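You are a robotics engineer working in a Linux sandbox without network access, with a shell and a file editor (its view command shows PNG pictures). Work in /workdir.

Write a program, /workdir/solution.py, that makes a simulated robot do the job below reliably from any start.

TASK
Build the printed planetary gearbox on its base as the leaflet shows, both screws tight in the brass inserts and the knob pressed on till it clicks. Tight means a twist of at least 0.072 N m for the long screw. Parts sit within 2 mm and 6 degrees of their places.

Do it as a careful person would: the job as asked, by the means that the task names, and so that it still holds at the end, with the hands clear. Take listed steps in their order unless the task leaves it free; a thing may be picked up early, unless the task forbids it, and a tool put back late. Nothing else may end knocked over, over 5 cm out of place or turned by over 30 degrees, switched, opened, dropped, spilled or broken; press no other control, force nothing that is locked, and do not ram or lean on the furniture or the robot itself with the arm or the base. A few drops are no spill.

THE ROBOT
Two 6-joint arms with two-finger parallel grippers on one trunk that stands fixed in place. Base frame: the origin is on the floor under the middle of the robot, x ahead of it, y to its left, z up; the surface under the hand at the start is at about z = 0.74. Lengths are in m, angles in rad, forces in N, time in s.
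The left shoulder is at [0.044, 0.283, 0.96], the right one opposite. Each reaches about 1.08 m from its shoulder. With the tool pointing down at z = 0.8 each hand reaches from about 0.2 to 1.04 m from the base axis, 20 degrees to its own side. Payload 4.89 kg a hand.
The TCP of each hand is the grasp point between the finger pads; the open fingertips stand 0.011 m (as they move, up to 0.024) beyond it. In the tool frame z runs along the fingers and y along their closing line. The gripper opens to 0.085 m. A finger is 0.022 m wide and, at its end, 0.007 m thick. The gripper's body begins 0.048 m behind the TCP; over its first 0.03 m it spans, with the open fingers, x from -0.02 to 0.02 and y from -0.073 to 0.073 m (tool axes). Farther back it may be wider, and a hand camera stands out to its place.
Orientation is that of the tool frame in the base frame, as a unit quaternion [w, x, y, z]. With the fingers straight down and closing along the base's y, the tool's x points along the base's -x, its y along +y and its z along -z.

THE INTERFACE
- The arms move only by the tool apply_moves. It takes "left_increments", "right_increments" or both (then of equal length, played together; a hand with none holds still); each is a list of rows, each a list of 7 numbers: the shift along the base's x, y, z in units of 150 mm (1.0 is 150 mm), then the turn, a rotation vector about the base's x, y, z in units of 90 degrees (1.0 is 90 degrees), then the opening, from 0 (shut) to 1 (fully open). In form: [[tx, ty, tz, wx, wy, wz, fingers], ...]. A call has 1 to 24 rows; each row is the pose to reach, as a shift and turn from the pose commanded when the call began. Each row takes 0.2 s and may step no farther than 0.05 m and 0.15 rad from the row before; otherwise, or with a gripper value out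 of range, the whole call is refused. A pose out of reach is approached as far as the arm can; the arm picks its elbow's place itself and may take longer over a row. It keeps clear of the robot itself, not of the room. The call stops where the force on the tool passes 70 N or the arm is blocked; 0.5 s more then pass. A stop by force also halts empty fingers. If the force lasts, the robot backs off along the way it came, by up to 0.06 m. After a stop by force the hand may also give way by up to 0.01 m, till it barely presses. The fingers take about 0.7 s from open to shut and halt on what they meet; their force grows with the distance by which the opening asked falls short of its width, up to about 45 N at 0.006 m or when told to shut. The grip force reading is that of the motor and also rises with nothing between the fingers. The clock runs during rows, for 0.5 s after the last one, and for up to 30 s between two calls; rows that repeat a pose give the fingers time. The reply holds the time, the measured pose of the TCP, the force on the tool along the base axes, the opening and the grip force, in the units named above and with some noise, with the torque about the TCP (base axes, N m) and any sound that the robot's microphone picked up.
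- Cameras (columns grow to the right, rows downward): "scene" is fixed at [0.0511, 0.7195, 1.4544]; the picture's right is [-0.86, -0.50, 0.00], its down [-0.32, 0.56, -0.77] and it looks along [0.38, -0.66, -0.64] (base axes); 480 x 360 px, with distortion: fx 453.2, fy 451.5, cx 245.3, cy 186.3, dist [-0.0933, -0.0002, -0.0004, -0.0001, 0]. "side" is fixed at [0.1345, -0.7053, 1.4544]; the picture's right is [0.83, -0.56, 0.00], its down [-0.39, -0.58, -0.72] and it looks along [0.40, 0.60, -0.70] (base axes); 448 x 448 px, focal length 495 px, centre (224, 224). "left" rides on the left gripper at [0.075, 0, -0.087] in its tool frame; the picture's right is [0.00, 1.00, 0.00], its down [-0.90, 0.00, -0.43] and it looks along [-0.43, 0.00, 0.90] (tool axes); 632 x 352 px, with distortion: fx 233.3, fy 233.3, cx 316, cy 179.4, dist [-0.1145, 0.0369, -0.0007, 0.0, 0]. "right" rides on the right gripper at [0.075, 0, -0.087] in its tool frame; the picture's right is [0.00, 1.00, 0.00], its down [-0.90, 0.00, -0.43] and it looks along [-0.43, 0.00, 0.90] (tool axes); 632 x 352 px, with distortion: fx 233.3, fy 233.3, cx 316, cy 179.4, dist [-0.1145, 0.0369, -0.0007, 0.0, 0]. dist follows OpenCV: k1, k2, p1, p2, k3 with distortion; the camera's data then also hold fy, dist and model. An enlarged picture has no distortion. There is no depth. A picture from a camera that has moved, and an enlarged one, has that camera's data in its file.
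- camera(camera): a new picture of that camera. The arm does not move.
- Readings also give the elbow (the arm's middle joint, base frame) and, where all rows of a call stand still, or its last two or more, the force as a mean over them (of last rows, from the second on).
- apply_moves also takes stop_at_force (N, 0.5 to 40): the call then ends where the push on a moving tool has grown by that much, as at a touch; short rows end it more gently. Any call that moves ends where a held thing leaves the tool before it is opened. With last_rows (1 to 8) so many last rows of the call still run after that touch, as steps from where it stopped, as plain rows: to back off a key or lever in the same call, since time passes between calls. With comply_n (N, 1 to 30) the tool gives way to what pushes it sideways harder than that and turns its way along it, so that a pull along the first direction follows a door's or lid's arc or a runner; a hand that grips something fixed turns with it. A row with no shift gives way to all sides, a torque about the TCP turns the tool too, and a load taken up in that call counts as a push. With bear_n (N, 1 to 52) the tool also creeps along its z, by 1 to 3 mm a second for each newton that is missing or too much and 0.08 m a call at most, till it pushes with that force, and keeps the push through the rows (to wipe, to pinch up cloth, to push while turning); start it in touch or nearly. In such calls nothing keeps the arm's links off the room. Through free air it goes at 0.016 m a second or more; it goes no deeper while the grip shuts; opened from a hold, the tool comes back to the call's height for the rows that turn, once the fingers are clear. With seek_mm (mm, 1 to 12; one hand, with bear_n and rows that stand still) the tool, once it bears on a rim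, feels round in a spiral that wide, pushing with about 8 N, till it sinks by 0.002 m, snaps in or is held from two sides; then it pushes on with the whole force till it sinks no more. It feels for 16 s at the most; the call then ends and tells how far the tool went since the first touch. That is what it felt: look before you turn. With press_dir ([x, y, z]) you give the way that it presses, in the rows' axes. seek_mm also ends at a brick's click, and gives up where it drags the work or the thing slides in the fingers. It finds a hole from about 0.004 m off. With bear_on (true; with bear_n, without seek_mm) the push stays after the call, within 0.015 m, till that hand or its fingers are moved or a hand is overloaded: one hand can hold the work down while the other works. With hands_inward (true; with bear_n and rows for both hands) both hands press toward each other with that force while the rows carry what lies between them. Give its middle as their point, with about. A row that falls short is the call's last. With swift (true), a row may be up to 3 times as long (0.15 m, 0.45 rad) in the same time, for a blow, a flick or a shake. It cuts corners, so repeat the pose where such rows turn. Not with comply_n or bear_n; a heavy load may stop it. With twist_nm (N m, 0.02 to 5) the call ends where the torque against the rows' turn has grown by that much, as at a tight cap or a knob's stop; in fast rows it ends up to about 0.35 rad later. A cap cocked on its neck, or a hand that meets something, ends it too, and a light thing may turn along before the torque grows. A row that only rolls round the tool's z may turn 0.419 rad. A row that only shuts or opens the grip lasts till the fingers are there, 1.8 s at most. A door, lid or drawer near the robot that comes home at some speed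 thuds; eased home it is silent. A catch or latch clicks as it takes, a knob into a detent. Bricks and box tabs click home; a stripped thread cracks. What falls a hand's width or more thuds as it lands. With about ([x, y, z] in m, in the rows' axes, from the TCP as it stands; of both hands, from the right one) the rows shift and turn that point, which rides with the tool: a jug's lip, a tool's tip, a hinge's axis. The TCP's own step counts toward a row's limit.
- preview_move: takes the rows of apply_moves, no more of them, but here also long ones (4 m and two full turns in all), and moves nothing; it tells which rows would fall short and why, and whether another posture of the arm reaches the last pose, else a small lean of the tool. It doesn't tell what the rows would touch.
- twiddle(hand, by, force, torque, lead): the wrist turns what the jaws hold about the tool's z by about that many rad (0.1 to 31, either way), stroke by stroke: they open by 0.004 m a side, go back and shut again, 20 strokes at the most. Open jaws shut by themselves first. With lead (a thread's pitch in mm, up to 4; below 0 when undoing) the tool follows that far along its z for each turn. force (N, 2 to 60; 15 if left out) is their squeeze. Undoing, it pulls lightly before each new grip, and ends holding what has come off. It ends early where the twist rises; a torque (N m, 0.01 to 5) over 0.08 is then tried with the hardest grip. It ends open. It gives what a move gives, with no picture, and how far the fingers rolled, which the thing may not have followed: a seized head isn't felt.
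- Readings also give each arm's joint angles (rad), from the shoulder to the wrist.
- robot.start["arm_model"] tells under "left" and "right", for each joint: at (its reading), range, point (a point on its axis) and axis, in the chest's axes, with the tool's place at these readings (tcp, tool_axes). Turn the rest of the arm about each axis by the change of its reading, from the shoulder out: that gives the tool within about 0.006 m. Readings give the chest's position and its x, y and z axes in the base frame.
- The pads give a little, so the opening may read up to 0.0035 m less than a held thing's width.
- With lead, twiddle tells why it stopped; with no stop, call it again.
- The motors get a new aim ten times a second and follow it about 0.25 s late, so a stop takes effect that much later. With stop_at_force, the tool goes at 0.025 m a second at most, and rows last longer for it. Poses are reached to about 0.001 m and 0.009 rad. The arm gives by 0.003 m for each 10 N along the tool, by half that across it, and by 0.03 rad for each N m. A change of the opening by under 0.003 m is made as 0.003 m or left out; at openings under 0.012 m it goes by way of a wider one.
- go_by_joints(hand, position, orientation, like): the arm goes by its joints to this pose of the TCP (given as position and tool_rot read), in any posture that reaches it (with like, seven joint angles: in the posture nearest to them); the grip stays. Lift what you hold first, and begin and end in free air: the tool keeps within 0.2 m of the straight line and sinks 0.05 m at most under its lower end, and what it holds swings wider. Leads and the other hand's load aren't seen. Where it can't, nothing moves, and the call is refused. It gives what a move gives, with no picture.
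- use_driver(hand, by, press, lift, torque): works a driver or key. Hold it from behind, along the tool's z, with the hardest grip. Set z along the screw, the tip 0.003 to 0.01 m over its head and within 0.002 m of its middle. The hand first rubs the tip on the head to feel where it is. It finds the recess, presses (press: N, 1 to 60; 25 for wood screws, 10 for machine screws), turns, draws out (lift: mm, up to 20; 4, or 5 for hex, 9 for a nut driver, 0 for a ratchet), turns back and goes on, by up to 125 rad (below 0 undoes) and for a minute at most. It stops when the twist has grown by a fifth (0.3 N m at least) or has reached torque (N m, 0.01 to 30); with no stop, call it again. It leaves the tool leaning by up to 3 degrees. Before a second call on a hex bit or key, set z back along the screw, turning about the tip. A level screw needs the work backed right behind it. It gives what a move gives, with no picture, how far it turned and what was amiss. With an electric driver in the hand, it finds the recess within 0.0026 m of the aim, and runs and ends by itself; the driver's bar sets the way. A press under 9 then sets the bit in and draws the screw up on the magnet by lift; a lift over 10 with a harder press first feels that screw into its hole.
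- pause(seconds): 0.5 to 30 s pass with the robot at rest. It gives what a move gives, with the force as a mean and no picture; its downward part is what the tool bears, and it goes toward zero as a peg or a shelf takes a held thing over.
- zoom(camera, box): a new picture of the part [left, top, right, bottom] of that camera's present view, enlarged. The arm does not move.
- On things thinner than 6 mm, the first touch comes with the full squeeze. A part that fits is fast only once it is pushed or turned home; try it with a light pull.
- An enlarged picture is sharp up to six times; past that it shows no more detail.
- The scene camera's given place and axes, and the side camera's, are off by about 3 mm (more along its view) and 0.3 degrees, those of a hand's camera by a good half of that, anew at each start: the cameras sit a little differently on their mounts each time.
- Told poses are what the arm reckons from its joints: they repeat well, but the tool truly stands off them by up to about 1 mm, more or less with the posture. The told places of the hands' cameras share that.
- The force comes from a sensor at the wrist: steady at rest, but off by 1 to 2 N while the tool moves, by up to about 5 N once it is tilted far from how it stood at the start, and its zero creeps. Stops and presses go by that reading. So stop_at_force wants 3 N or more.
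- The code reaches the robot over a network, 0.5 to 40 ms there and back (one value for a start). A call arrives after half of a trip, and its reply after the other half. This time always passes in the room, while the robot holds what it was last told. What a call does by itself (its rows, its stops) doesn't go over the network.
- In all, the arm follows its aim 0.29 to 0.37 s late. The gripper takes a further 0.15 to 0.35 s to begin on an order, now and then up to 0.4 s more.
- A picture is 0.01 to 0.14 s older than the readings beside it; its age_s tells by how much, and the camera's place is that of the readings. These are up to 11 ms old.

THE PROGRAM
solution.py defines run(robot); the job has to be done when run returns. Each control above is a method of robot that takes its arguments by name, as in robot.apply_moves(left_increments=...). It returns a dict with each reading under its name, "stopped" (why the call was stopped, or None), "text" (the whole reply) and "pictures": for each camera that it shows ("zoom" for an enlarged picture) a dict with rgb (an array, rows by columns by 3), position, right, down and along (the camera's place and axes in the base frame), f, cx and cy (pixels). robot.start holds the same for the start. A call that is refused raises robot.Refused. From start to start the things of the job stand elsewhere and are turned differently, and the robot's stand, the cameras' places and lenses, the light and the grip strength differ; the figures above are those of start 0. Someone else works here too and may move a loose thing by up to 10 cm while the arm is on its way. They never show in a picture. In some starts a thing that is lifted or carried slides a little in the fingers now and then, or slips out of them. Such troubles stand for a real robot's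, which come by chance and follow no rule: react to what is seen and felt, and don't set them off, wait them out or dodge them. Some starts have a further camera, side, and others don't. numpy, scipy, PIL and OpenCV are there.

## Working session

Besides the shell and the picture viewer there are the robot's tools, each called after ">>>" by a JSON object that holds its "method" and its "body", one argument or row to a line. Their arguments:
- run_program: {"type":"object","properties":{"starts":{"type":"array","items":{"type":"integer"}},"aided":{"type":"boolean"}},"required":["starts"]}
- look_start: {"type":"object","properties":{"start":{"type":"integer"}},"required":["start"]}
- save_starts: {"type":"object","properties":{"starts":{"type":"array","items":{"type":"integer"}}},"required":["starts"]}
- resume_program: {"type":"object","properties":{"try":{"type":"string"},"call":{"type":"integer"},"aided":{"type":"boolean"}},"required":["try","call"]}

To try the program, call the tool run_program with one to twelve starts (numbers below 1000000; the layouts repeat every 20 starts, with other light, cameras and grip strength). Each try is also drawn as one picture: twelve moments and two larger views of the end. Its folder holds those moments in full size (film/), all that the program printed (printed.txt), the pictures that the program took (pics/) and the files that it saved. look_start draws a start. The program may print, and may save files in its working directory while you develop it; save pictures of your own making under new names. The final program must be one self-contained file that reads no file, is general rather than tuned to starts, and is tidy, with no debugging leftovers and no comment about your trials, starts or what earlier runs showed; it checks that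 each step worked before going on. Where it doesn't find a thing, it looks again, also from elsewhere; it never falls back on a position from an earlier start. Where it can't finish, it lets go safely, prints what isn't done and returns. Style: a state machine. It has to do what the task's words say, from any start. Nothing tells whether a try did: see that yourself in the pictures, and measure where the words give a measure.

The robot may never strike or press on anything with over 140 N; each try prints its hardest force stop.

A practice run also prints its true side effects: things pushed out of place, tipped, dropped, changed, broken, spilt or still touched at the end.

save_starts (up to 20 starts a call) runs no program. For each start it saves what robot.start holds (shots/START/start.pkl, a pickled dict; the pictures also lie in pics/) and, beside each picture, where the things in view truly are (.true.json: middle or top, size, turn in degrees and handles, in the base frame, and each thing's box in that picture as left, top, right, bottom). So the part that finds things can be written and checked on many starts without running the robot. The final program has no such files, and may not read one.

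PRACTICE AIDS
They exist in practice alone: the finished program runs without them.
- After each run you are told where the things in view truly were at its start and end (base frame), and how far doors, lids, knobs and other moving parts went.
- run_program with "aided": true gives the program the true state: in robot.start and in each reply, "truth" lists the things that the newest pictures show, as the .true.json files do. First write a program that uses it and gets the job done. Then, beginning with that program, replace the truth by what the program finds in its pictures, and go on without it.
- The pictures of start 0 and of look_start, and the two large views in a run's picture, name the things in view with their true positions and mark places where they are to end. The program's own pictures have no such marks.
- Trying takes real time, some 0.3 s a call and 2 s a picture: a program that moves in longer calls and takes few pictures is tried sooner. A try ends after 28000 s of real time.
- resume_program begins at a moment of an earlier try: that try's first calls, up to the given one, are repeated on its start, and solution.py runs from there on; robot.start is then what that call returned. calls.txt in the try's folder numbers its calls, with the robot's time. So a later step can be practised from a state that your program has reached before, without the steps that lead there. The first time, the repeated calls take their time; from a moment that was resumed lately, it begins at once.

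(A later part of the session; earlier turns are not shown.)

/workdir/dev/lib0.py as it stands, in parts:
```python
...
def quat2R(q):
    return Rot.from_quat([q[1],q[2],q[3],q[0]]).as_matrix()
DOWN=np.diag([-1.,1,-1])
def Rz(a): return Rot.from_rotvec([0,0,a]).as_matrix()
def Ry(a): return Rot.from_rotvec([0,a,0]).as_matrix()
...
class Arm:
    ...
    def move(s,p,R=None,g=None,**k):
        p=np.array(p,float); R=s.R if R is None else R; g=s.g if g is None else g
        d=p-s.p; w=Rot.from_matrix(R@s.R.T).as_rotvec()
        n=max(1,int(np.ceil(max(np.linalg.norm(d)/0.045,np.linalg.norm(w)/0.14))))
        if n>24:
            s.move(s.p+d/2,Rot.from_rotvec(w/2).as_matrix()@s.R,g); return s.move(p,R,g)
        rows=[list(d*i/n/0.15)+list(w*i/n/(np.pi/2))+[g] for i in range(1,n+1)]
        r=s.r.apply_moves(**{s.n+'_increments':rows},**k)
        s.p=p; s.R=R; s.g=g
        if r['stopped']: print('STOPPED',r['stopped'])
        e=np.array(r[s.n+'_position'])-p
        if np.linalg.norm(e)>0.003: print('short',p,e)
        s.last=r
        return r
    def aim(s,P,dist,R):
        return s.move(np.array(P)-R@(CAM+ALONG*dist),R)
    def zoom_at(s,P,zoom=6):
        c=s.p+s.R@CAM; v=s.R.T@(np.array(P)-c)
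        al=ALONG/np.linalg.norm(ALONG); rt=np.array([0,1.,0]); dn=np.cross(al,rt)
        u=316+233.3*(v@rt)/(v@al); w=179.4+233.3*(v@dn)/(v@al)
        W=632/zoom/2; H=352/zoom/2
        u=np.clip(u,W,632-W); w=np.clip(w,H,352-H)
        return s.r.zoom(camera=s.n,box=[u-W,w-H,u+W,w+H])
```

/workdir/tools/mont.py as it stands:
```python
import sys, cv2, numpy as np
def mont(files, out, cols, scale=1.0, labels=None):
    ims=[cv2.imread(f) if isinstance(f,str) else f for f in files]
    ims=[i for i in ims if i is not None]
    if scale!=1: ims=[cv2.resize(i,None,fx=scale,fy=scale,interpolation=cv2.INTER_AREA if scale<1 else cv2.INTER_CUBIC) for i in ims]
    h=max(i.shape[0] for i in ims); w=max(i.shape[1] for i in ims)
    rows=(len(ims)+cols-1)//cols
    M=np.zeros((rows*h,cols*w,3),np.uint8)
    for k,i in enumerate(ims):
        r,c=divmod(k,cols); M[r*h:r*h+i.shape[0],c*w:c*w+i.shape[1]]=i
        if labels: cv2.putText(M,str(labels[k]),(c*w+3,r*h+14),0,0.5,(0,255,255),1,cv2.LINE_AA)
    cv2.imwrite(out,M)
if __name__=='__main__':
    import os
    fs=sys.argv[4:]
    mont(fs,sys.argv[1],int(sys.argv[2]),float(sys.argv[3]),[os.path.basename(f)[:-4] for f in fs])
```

>>> {"method": "run_program", "body": {
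  "starts": [0]
}}

```text
start 0: the program ran to its end; ended at 59 s after 47 calls; force stops 0; side effects: none; picture: runs/004_start0/film.png
truly, at the start (base frame, m): gearbox base middle [0.396, -0.002, 0.755], turned -109.0 degrees; planet gear middle [0.419, 0.369, 0.746], turned -156.0 degrees; planet gear middle [0.328, 0.325, 0.746], turned -124.0 degrees; planet gear middle [0.216, 0.142, 0.746], turned -154.0 degrees; planet gear middle [0.554, -0.005, 0.746], turned -128.0 degrees; planet gear middle [0.492, -0.028, 0.746], turned -65.0 degrees; planet gear middle [0.237, -0.007, 0.746], turned 8.0 degrees; ball bearing middle [0.302, 0.107, 0.756], turned -90.0 degrees; ball bearing middle [0.358, 0.107, 0.756], turned -90.0 degrees; output carrier middle [0.256, -0.088, 0.757], turned 56.0 degrees; middle carrier middle [0.532, -0.257, 0.756], turned -15.0 degrees; sun gear middle [0.454, -0.277, 0.761], turned -143.0 degrees; dowel pin middle [0.321, -0.17, 0.785], turned -81.0 degrees; dowel pin middle [0.326, -0.204, 0.785], turned -81.0 degrees; ring gear middle [0.454, 0.155, 0.752], turned 43.0 degrees; ring gear middle [0.516, 0.252, 0.752], turned -31.0 degrees
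truly, at the end (base frame, m): gearbox base middle [0.396, -0.002, 0.755], turned -109.0 degrees; planet gear middle [0.419, 0.369, 0.746], turned -156.0 degrees; planet gear middle [0.328, 0.325, 0.746], turned -124.0 degrees; planet gear middle [0.216, 0.142, 0.746], turned -154.0 degrees; planet gear middle [0.554, -0.005, 0.746], turned -128.0 degrees; planet gear middle [0.492, -0.028, 0.746], turned -65.0 degrees; planet gear middle [0.237, -0.007, 0.746], turned 8.0 degrees; ball bearing middle [0.302, 0.107, 0.756], turned -90.0 degrees; ball bearing middle [0.358, 0.107, 0.756], turned -90.0 degrees; output carrier middle [0.256, -0.088, 0.757], turned 56.0 degrees; middle carrier middle [0.532, -0.257, 0.756], turned -15.0 degrees; sun gear middle [0.454, -0.277, 0.761], turned -143.0 degrees; dowel pin middle [0.321, -0.17, 0.785], turned -81.0 degrees; dowel pin middle [0.326, -0.204, 0.785], turned -81.0 degrees; ring gear middle [0.454, 0.155, 0.752], turned 43.0 degrees; ring gear middle [0.516, 0.252, 0.752], turned -31.0 degrees
short [ 0.3577 -0.257   0.8964] [ 0.0106 -0.0001  0.0013]
short [ 0.3577 -0.257   0.9964] [ 0.0107 -0.0001  0.0011]
short [ 0.4837 -0.277   0.9094] [0.01   0.0008 0.0007]
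short [ 0.2797 -0.277   0.8964] [0.0435 0.0005 0.0034]
short [ 0.2797 -0.277   0.9964] [0.0431 0.0004 0.0032]
short [ 0.5217 -0.028   0.8994] [0.0428 0.0007 0.0027]
short [ 0.3177 -0.028   0.8864] [ 0.0438 -0.0004  0.0038]
short [ 0.3177 -0.028   0.9864] [0.0431 0.0002 0.0025]
short [0.4837 0.155  0.9094] [0.0429 0.0003 0.0031]
short [0.2797 0.155  0.8964] [ 0.0439 -0.0001  0.0035]
short [0.2797 0.155  0.9964] [ 0.0434 -0.0001  0.0029]
short [0.3877 0.107  0.9094] [0.0435 0.0003 0.0035]
short [0.1837 0.107  0.8964] [ 0.0435 -0.0005  0.0033]
short [0.1837 0.107  0.9964] [ 0.0433 -0.0002  0.0029]
short [ 0.4447 -0.17    0.9044] [0.0439 0.     0.0032]
short [ 0.2407 -0.17    0.8914] [ 0.0439 -0.0003  0.0037]
short [ 0.2407 -0.17    0.9914] [0.0432 0.     0.0032]
short [ 0.5347 -0.105   0.9044] [0.0434 0.0004 0.0033]
short [ 0.3307 -0.105   0.8914] [ 0.0431 -0.0002  0.0036]
short [ 0.3307 -0.105   0.9914] [ 0.0433 -0.0002  0.0028]
```

```bash
cd /workdir; P=runs/004_start0/pics; python3 tools/mont.py v/m.png 3 1 $P/0*_zoom.png
```

```text
(no output)
```

View /workdir/v/m.png

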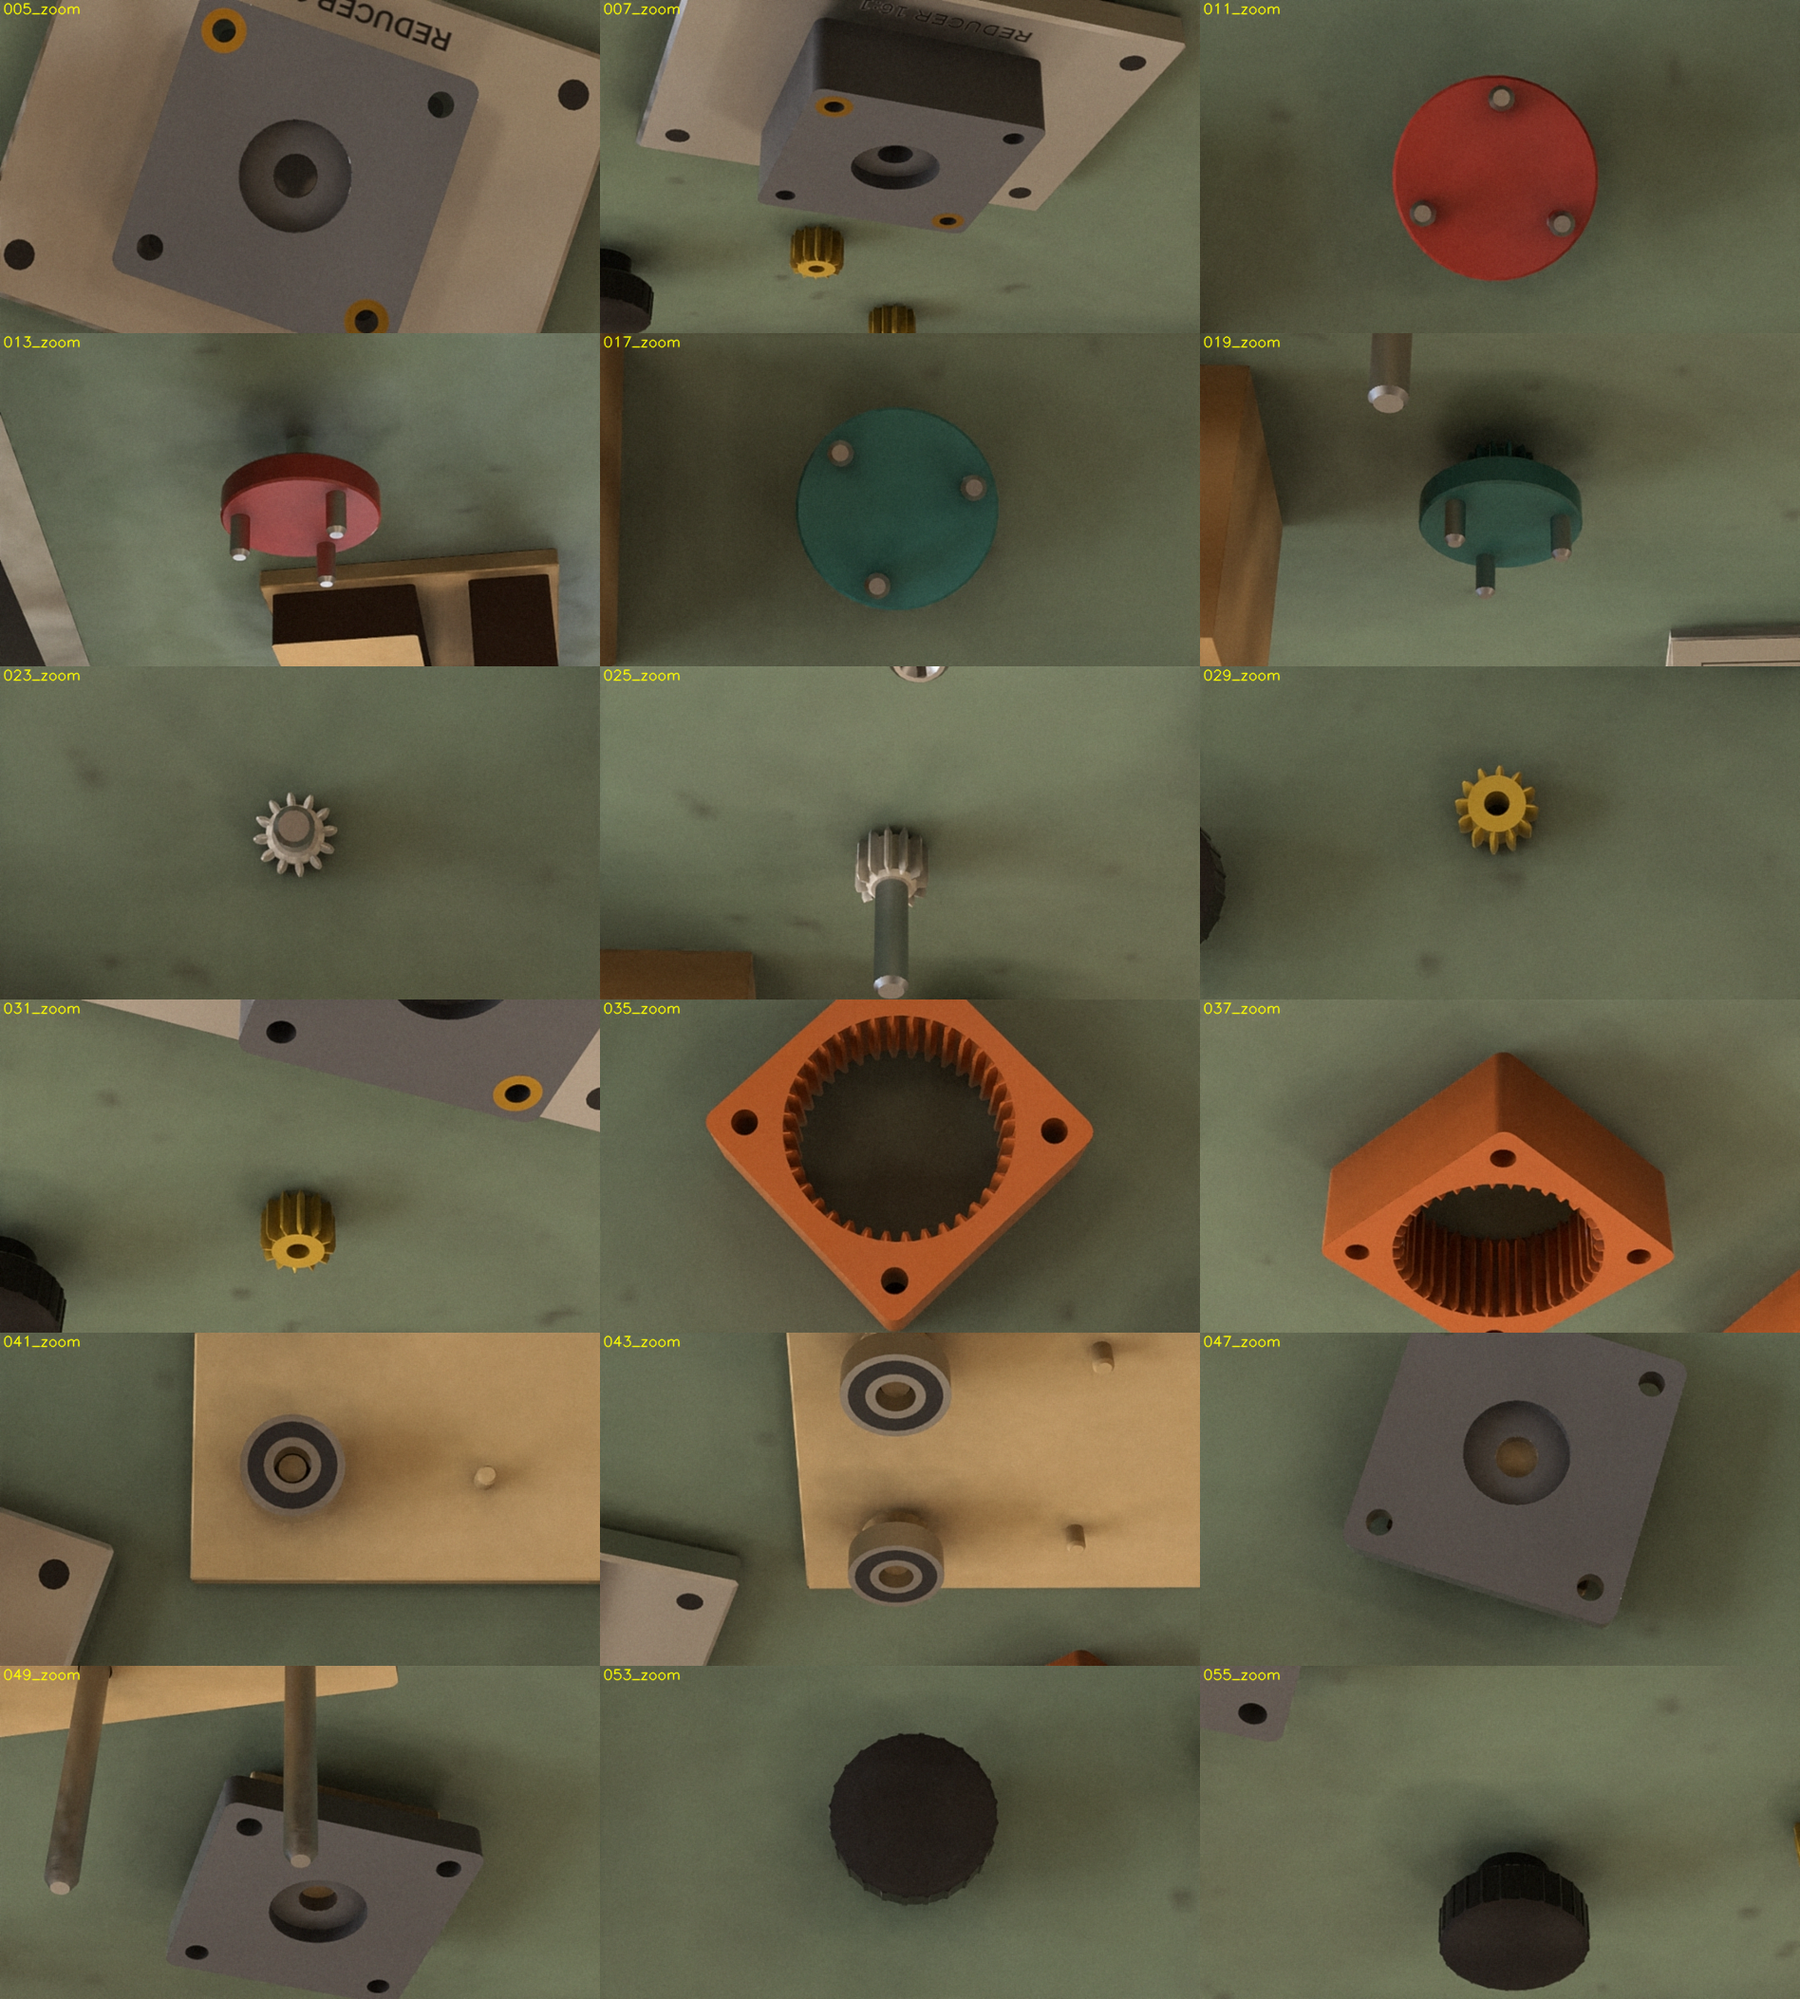

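```bash
cd /workdir; python3 - <<'E'
import re
s=open('dev/lib0.py').read()
s=s.replace("if np.linalg.norm(e)>0.003: print('short',p,e)","if np.linalg.norm(e)>0.003: print('short',p,e); s.p=np.array(r[s.n+'_position']); s.R=quat2R(r[s.n+'_tool_rot'])")
open('dev/lib0.py','w').write(s)
E
cat > solution.py <<'E'
import sys; sys.path.insert(0,'/workdir/dev')
from lib0 import *
def run(robot):
    L=Arm(robot,'left'); R=Arm(robot,'right')
    L.move([0.45,0.5,1.08],DOWN)
    R.move([0.45,-0.3,1.1],DOWN)
    R.move([0.5,0.0,1.1],DOWN)
    R.move([0.5,0.0,1.03],Ry(-0.55)@DOWN)
    for x in (200,300,400):
        for y in (60,130): 
            robot.zoom(camera='right',box=[x-10,y,x+110,y+75])
    R.move([0.5,0.0,1.1],DOWN)
    R.move([0.45,-0.3,1.1],DOWN)
    D=[0.53,-0.34,0.87]
    R.aim(D,0.33,Ry(-0.9)@DOWN); R.zoom_at(D,1.5)
    R.zoom_at([0.53,-0.34,0.83],4)
    R.zoom_at([0.53,-0.34,0.92],3)
    R.move([0.45,-0.3,1.1],DOWN)
    R.aim([0.53,-0.34,0.95],0.25,Ry(0.44)@DOWN); R.zoom_at(D,3)
    R.move([0.45,-0.3,1.1],DOWN)
    R.move([0.53,-0.15,1.1],Rz(-1.57)@DOWN)
    R.aim(D,0.33,Rz(-1.57)@Ry(-0.7)@DOWN); R.zoom_at(D,1.5)
    R.zoom_at([0.53,-0.34,0.83],4)
    R.move([0.53,-0.15,1.1],Rz(-1.57)@DOWN)
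    R.move([0.45,-0.3,1.1],DOWN)
    S=[0.335,-0.255,0.81]
    R.aim(S,0.22,Ry(0.44)@DOWN); R.zoom_at(S,6);R.zoom_at(S,2)
    R.aim(S,0.22,DOWN); R.zoom_at(S,6);R.zoom_at(S,2)
E
```

```text
(no output)
```

>>> {"method": "run_program", "body": {
  "starts": [0]
}}

```text
start 0: the program ran to its end; ended at 34 s after 32 calls; force stops 0; side effects: none; picture: runs/005_start0/film.png
truly, at the start (base frame, m): gearbox base middle [0.396, -0.002, 0.755], turned -109.0 degrees; planet gear middle [0.419, 0.369, 0.746], turned -156.0 degrees; planet gear middle [0.328, 0.325, 0.746], turned -124.0 degrees; planet gear middle [0.216, 0.142, 0.746], turned -154.0 degrees; planet gear middle [0.554, -0.005, 0.746], turned -128.0 degrees; planet gear middle [0.492, -0.028, 0.746], turned -65.0 degrees; planet gear middle [0.237, -0.007, 0.746], turned 8.0 degrees; ball bearing middle [0.302, 0.107, 0.756], turned -90.0 degrees; ball bearing middle [0.358, 0.107, 0.756], turned -90.0 degrees; output carrier middle [0.256, -0.088, 0.757], turned 56.0 degrees; middle carrier middle [0.532, -0.257, 0.756], turned -15.0 degrees; sun gear middle [0.454, -0.277, 0.761], turned -143.0 degrees; dowel pin middle [0.321, -0.17, 0.785], turned -81.0 degrees; dowel pin middle [0.326, -0.204, 0.785], turned -81.0 degrees; ring gear middle [0.454, 0.155, 0.752], turned 43.0 degrees; ring gear middle [0.516, 0.252, 0.752], turned -31.0 degrees
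truly, at the end (base frame, m): gearbox base middle [0.396, -0.002, 0.755], turned -109.0 degrees; planet gear middle [0.419, 0.369, 0.746], turned -156.0 degrees; planet gear middle [0.328, 0.325, 0.746], turned -124.0 degrees; planet gear middle [0.216, 0.142, 0.746], turned -154.0 degrees; planet gear middle [0.554, -0.005, 0.746], turned -128.0 degrees; planet gear middle [0.492, -0.028, 0.746], turned -65.0 degrees; planet gear middle [0.237, -0.007, 0.746], turned 8.0 degrees; ball bearing middle [0.302, 0.107, 0.756], turned -90.0 degrees; ball bearing middle [0.358, 0.107, 0.756], turned -90.0 degrees; output carrier middle [0.256, -0.088, 0.757], turned 56.0 degrees; middle carrier middle [0.532, -0.257, 0.756], turned -15.0 degrees; sun gear middle [0.454, -0.277, 0.761], turned -143.0 degrees; dowel pin middle [0.321, -0.17, 0.785], turned -81.0 degrees; dowel pin middle [0.326, -0.204, 0.785], turned -81.0 degrees; ring gear middle [0.454, 0.155, 0.752], turned 43.0 degrees; ring gear middle [0.516, 0.252, 0.752], turned -31.0 degrees
short [ 0.3231 -0.34    0.9487] [0.032  0.0109 0.0382]
```

```bash
cd /workdir; P=runs/005_start0/pics; python3 tools/mont.py v/m.png 3 1 $P/0*_zoom.png
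```

```text
(no output)
```

View /workdir/v/m.png

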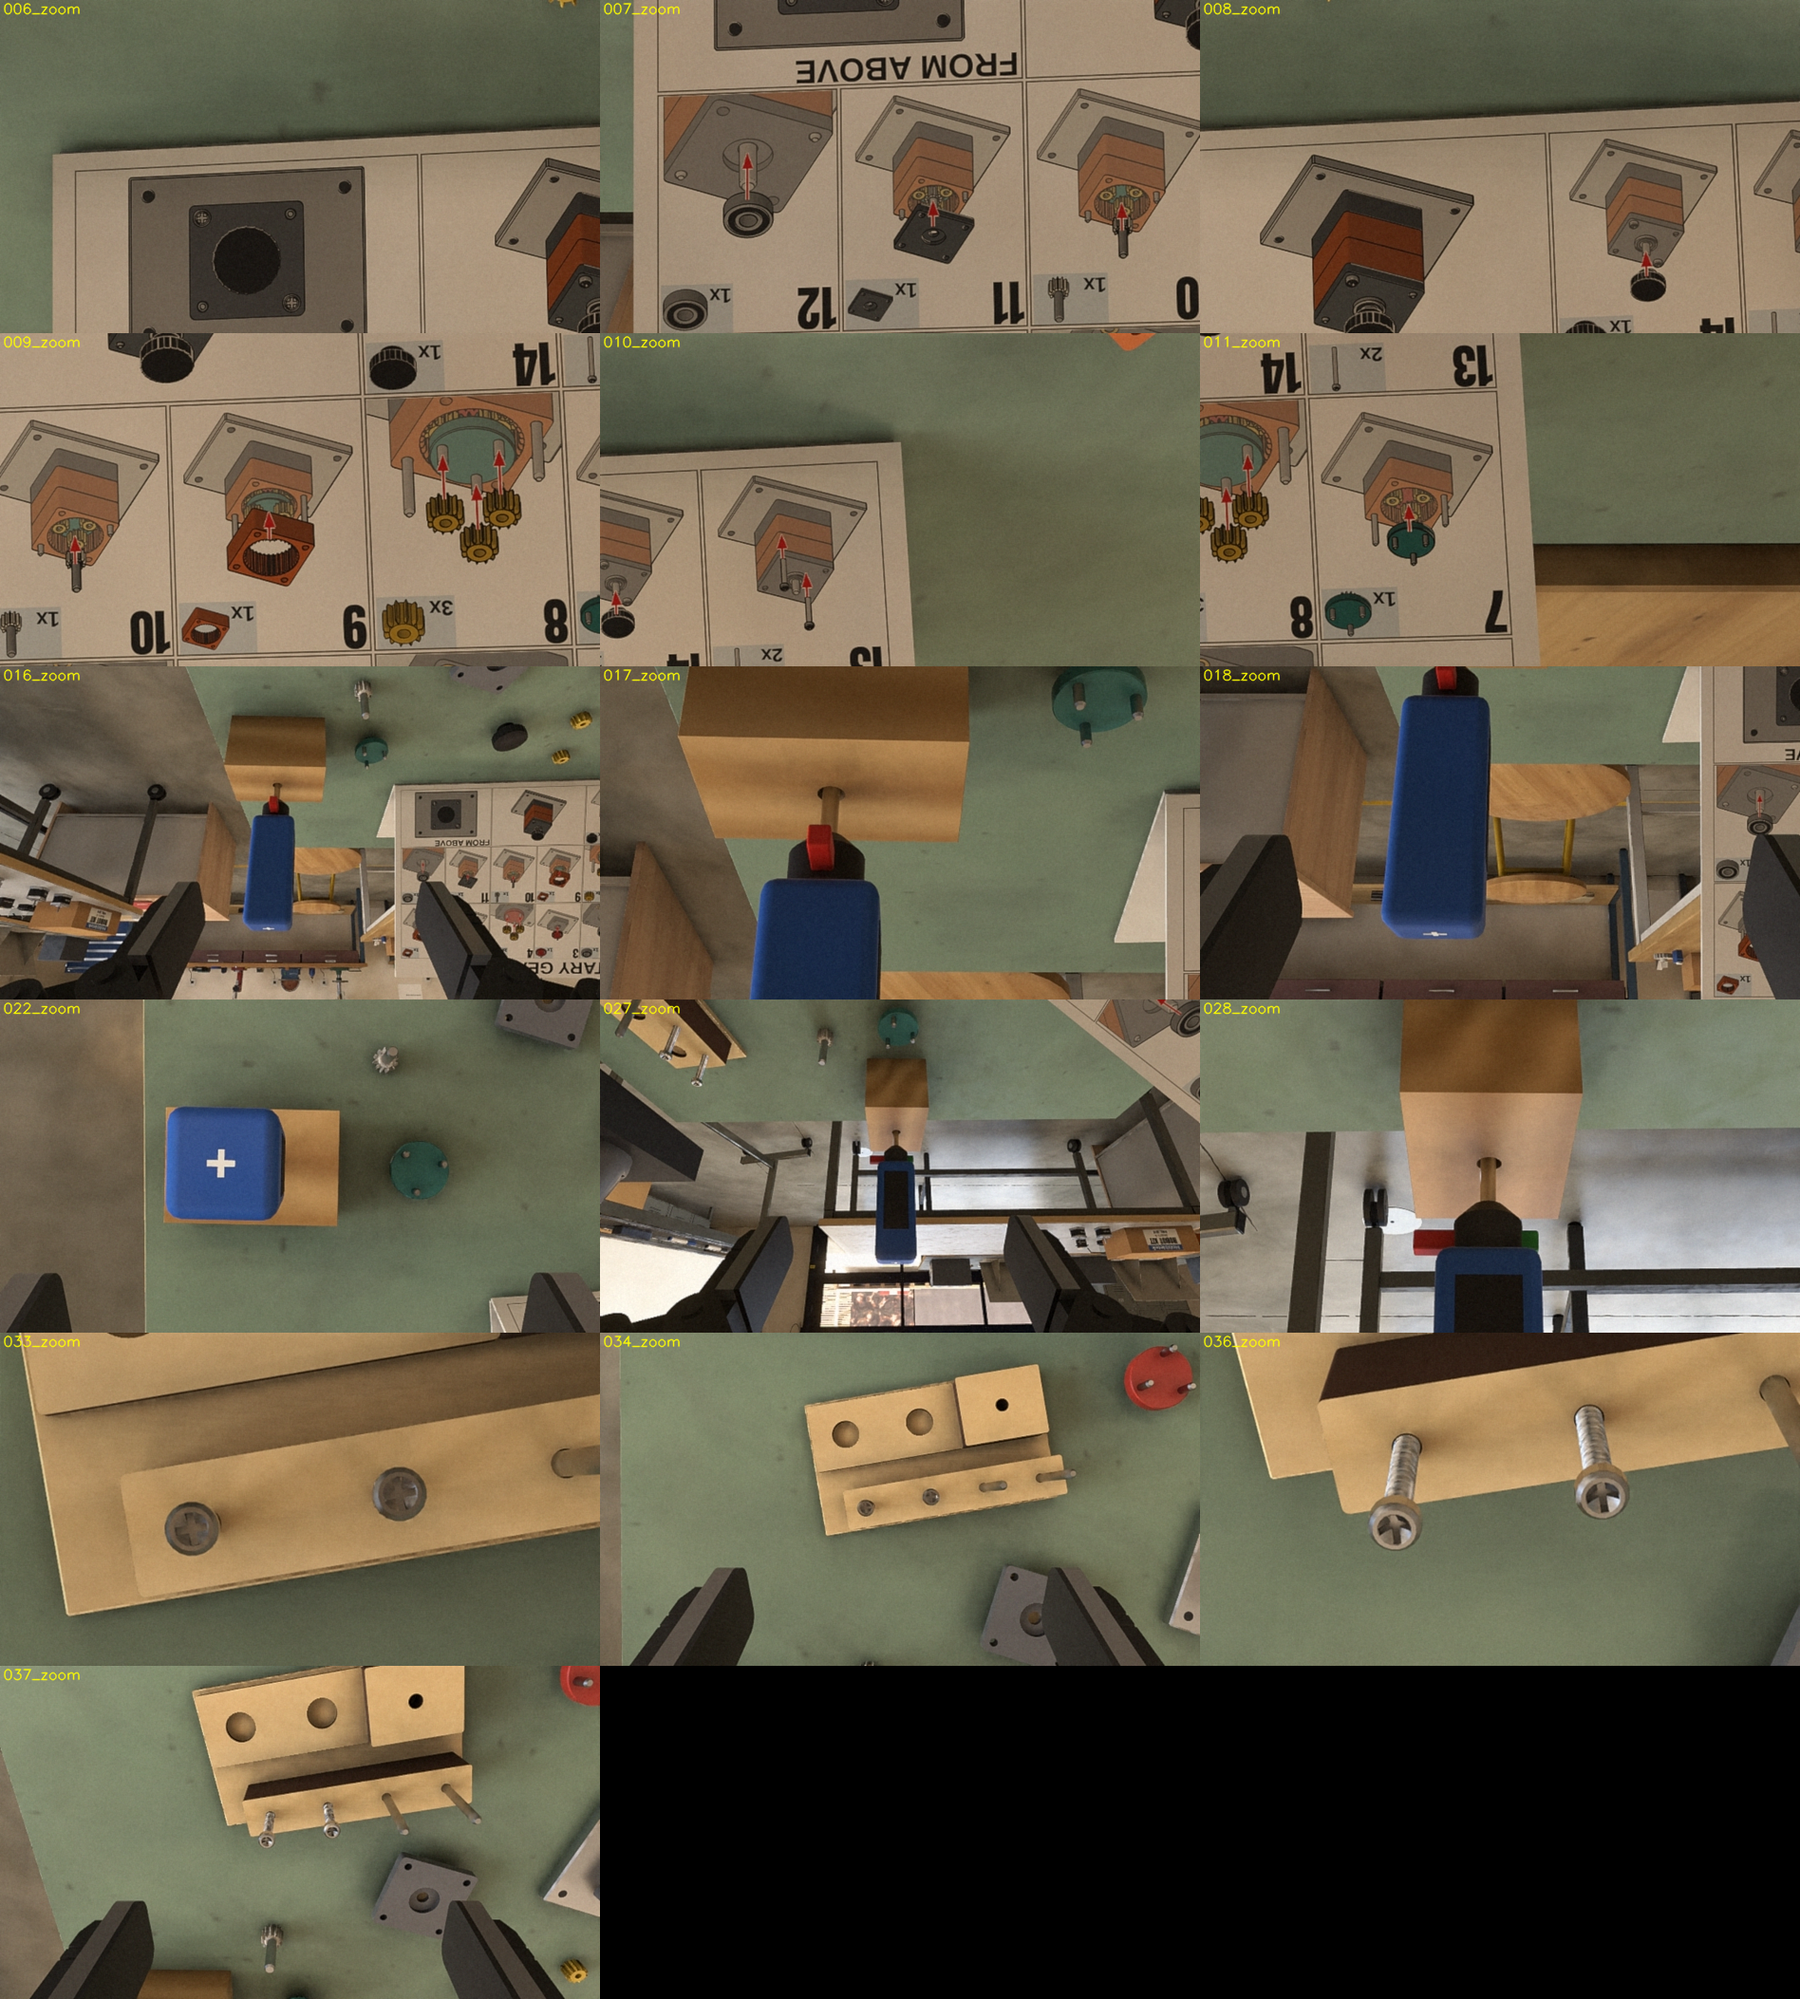

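View /workdir/runs/005_start0/film.png

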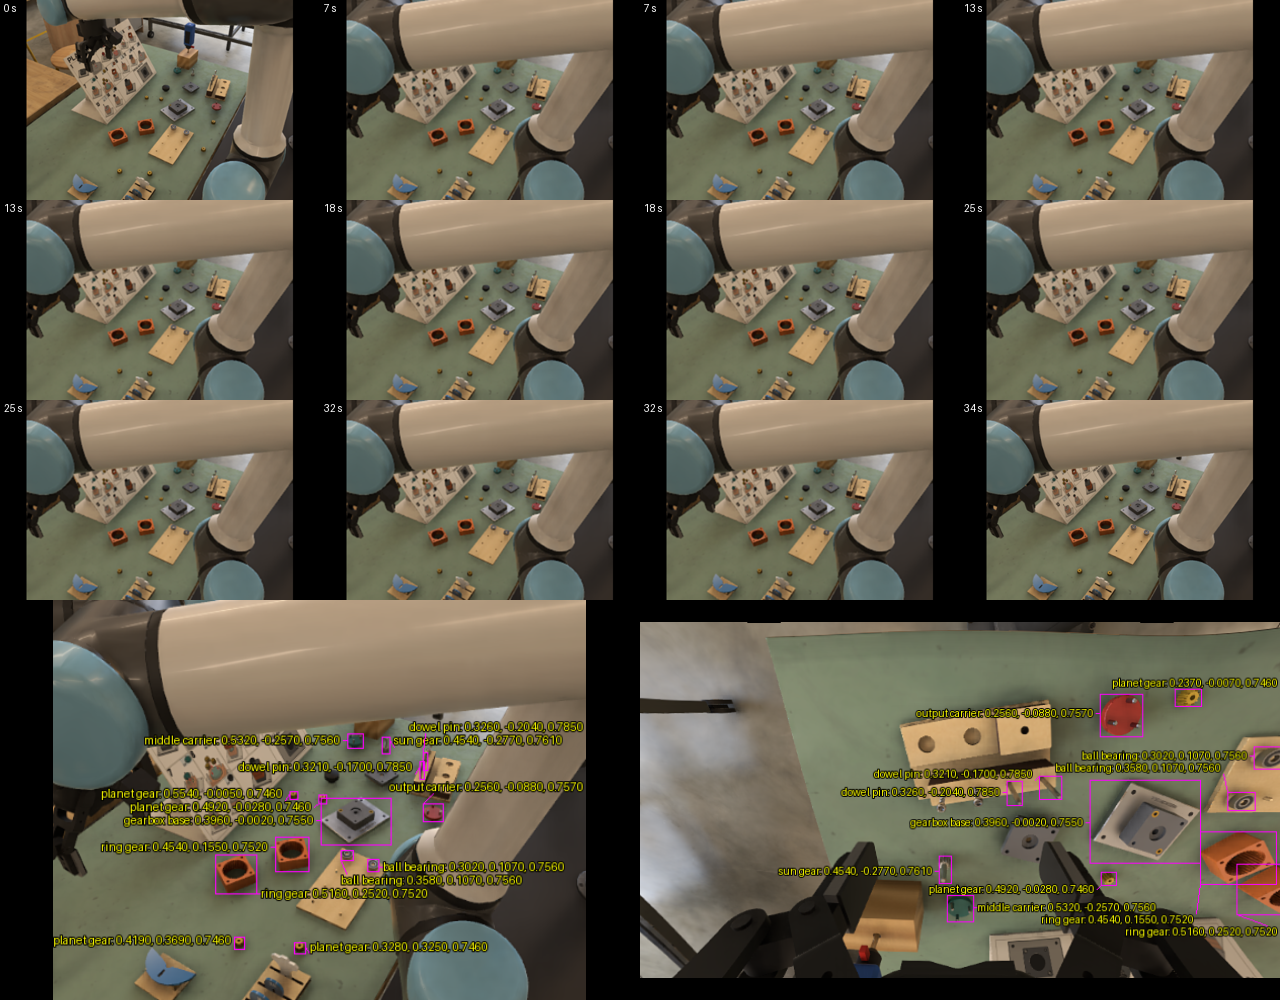

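```bash
cd /workdir; python3 - <<'E'
import sys; sys.path.insert(0,'tools')
from mont import mont
mont([f'shots/{i}/pics/000_side.png' for i in range(20)],'v/m0.png',5,0.85,list(range(20)))
E
```

```text
(no output)
```

View /workdir/v/m0.png

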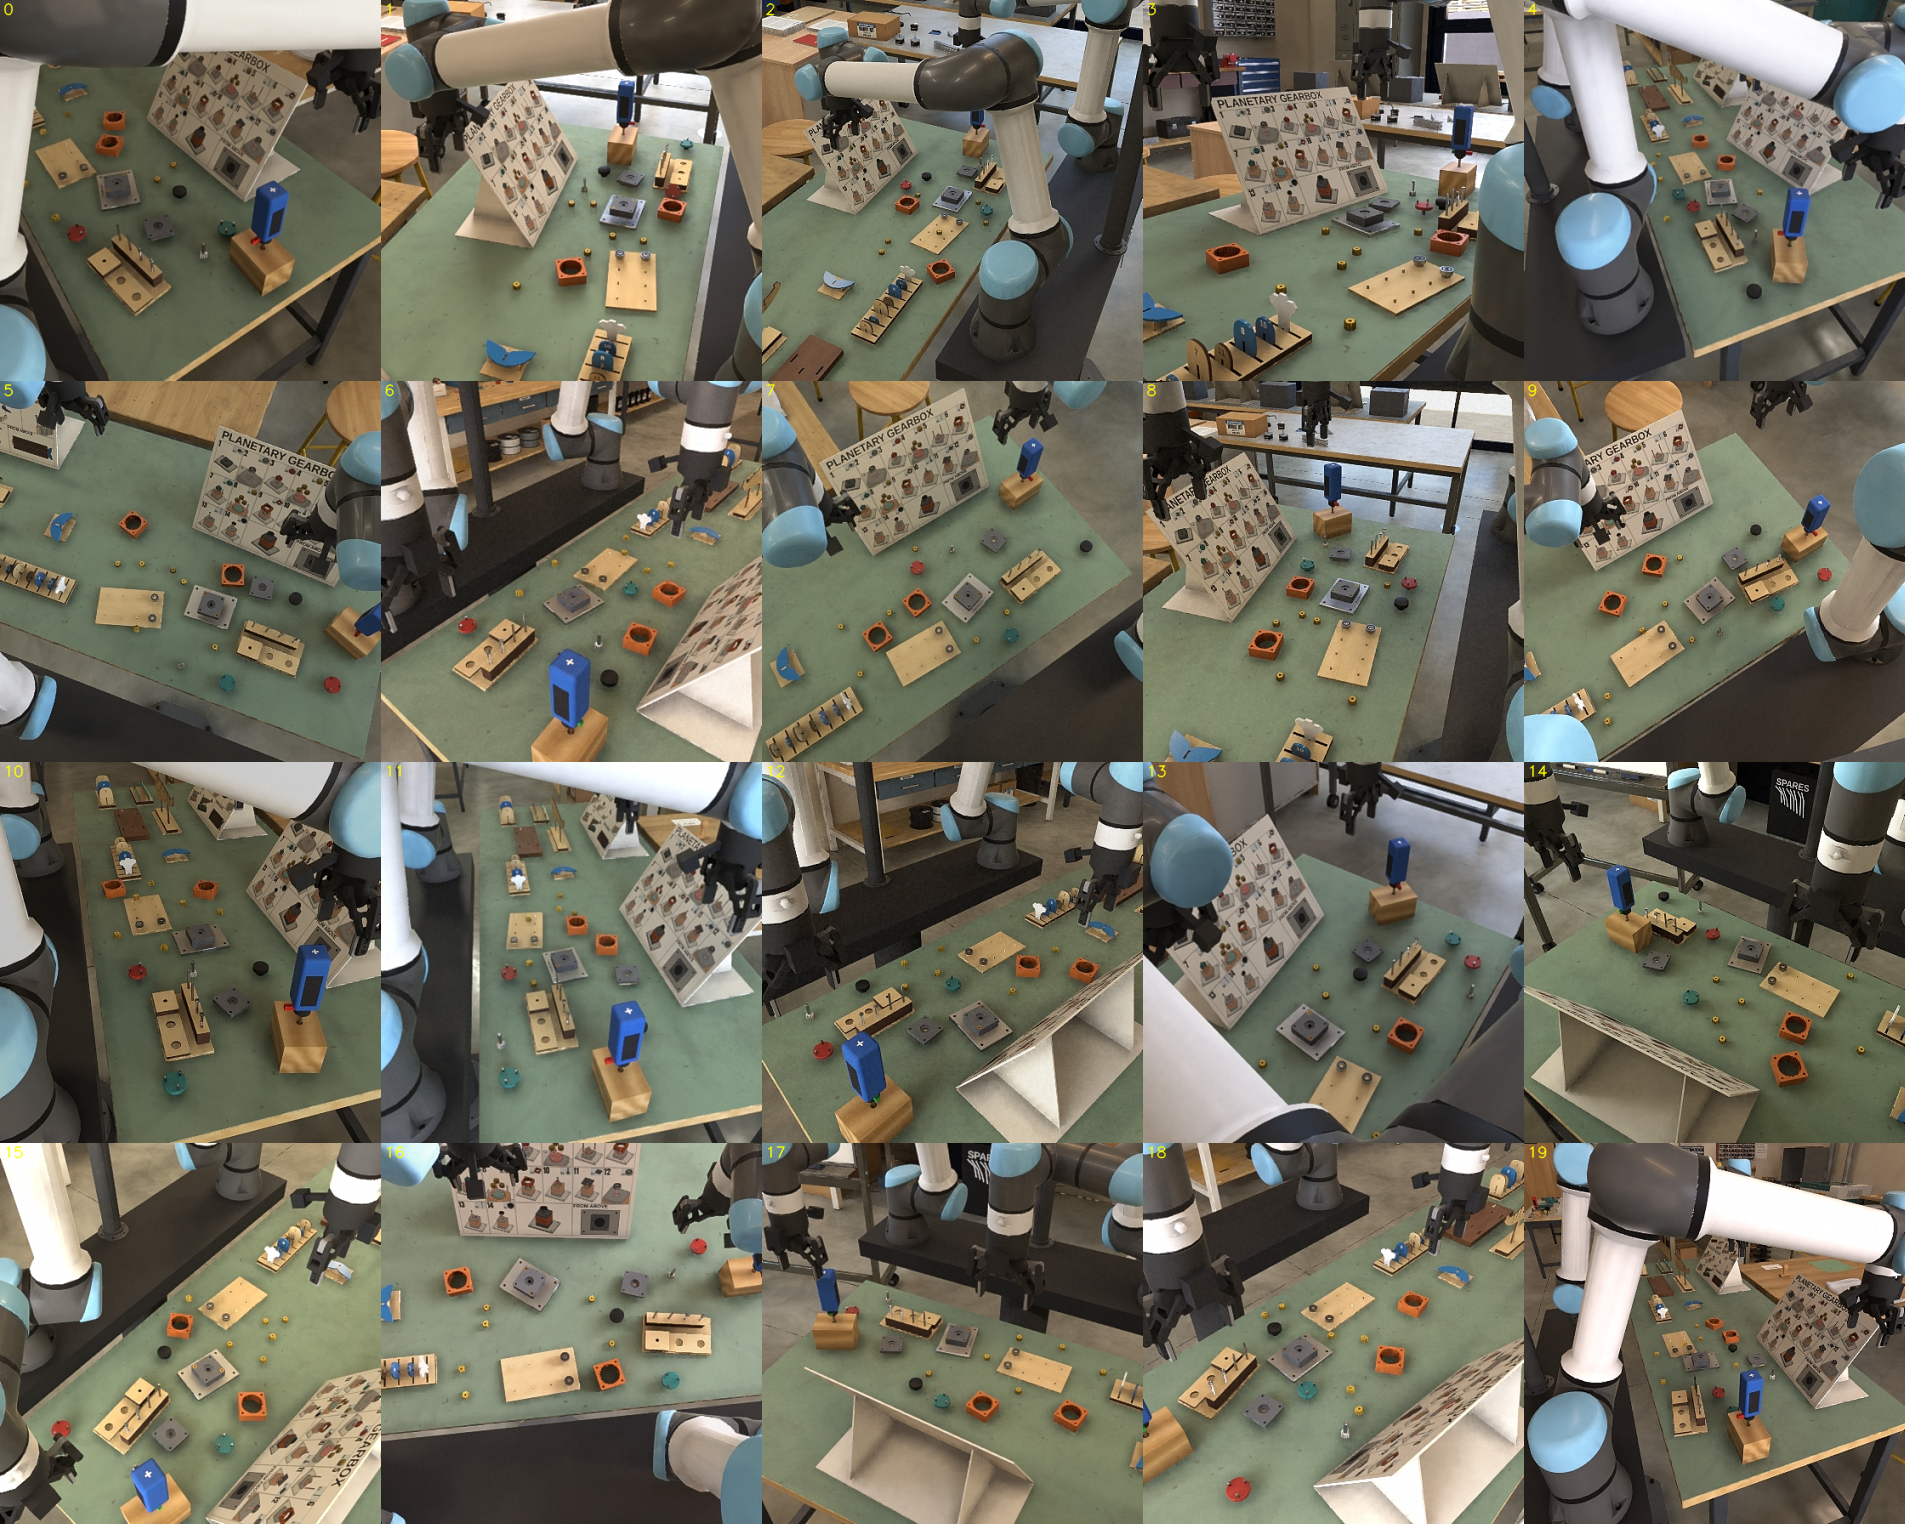

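```bash
cd /workdir; cat > solution.py <<'E'
import sys; sys.path.insert(0,'/workdir/dev')
from lib0 import *
def run(robot):
    L=Arm(robot,'left'); R=Arm(robot,'right')
    B=np.array([0.396,-0.002,0.77])
    log=[]
    for A,O,sy in ((R,L,1),(L,R,-1)):
        O.move([0.45,O.p[1],1.1],DOWN)
        O.move([0.4,0.65*sy,1.1],DOWN)
        A.move([0.45,A.p[1],1.1],DOWN)
        A.move([0.42,0,1.05],DOWN)
        for yaw,tilt,d,off in [(0,0,0.2,0),(0,0,0.3,0),(0,0.44,0.2,0),(0,0.44,0.3,0),(0,0,0.2,0.04),(0,0,0.2,-0.04),(0.8,0,0.2,0),(1.57,0,0.2,0),(1.57,0.44,0.2,0),(2.2,0,0.2,0),(0,0,0.2,0),(-0.8,0,0.2,0),(-1.57,0,0.2,0),(-1.57,0.44,0.2,0),(-2.2,0,0.2,0),(0,0,0.2,0),(0,-0.3,0.22,0)]:
            RR=Rz(yaw)@Ry(tilt)@DOWN
            r=A.aim(B+[0,off,0],d,RR)
            r2=robot.pause(seconds=0.5)
            z=A.zoom_at(B,3.5*d/0.2)
            e=np.array(r[A.n+'_position'])-A.p; e2=np.array(r2[A.n+'_position'])-A.p
            print(A.n,yaw,tilt,d,'err',e*1e3,e2*1e3,Rot.from_matrix(quat2R(r2[A.n+'_tool_rot'])@RR.T).as_rotvec(),r2[A.n+'_force'],r2[A.n+'_joint angles'])
            log.append((A.n,A.p.copy(),RR,{k:v for k,v in r2.items()},z['pictures']['zoom']))
        A.move([0.42,0,1.1],DOWN)
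    print(z.keys())
    pickle.dump(log,open('calib.pkl','wb'))
E
```

```text
(no output)
```

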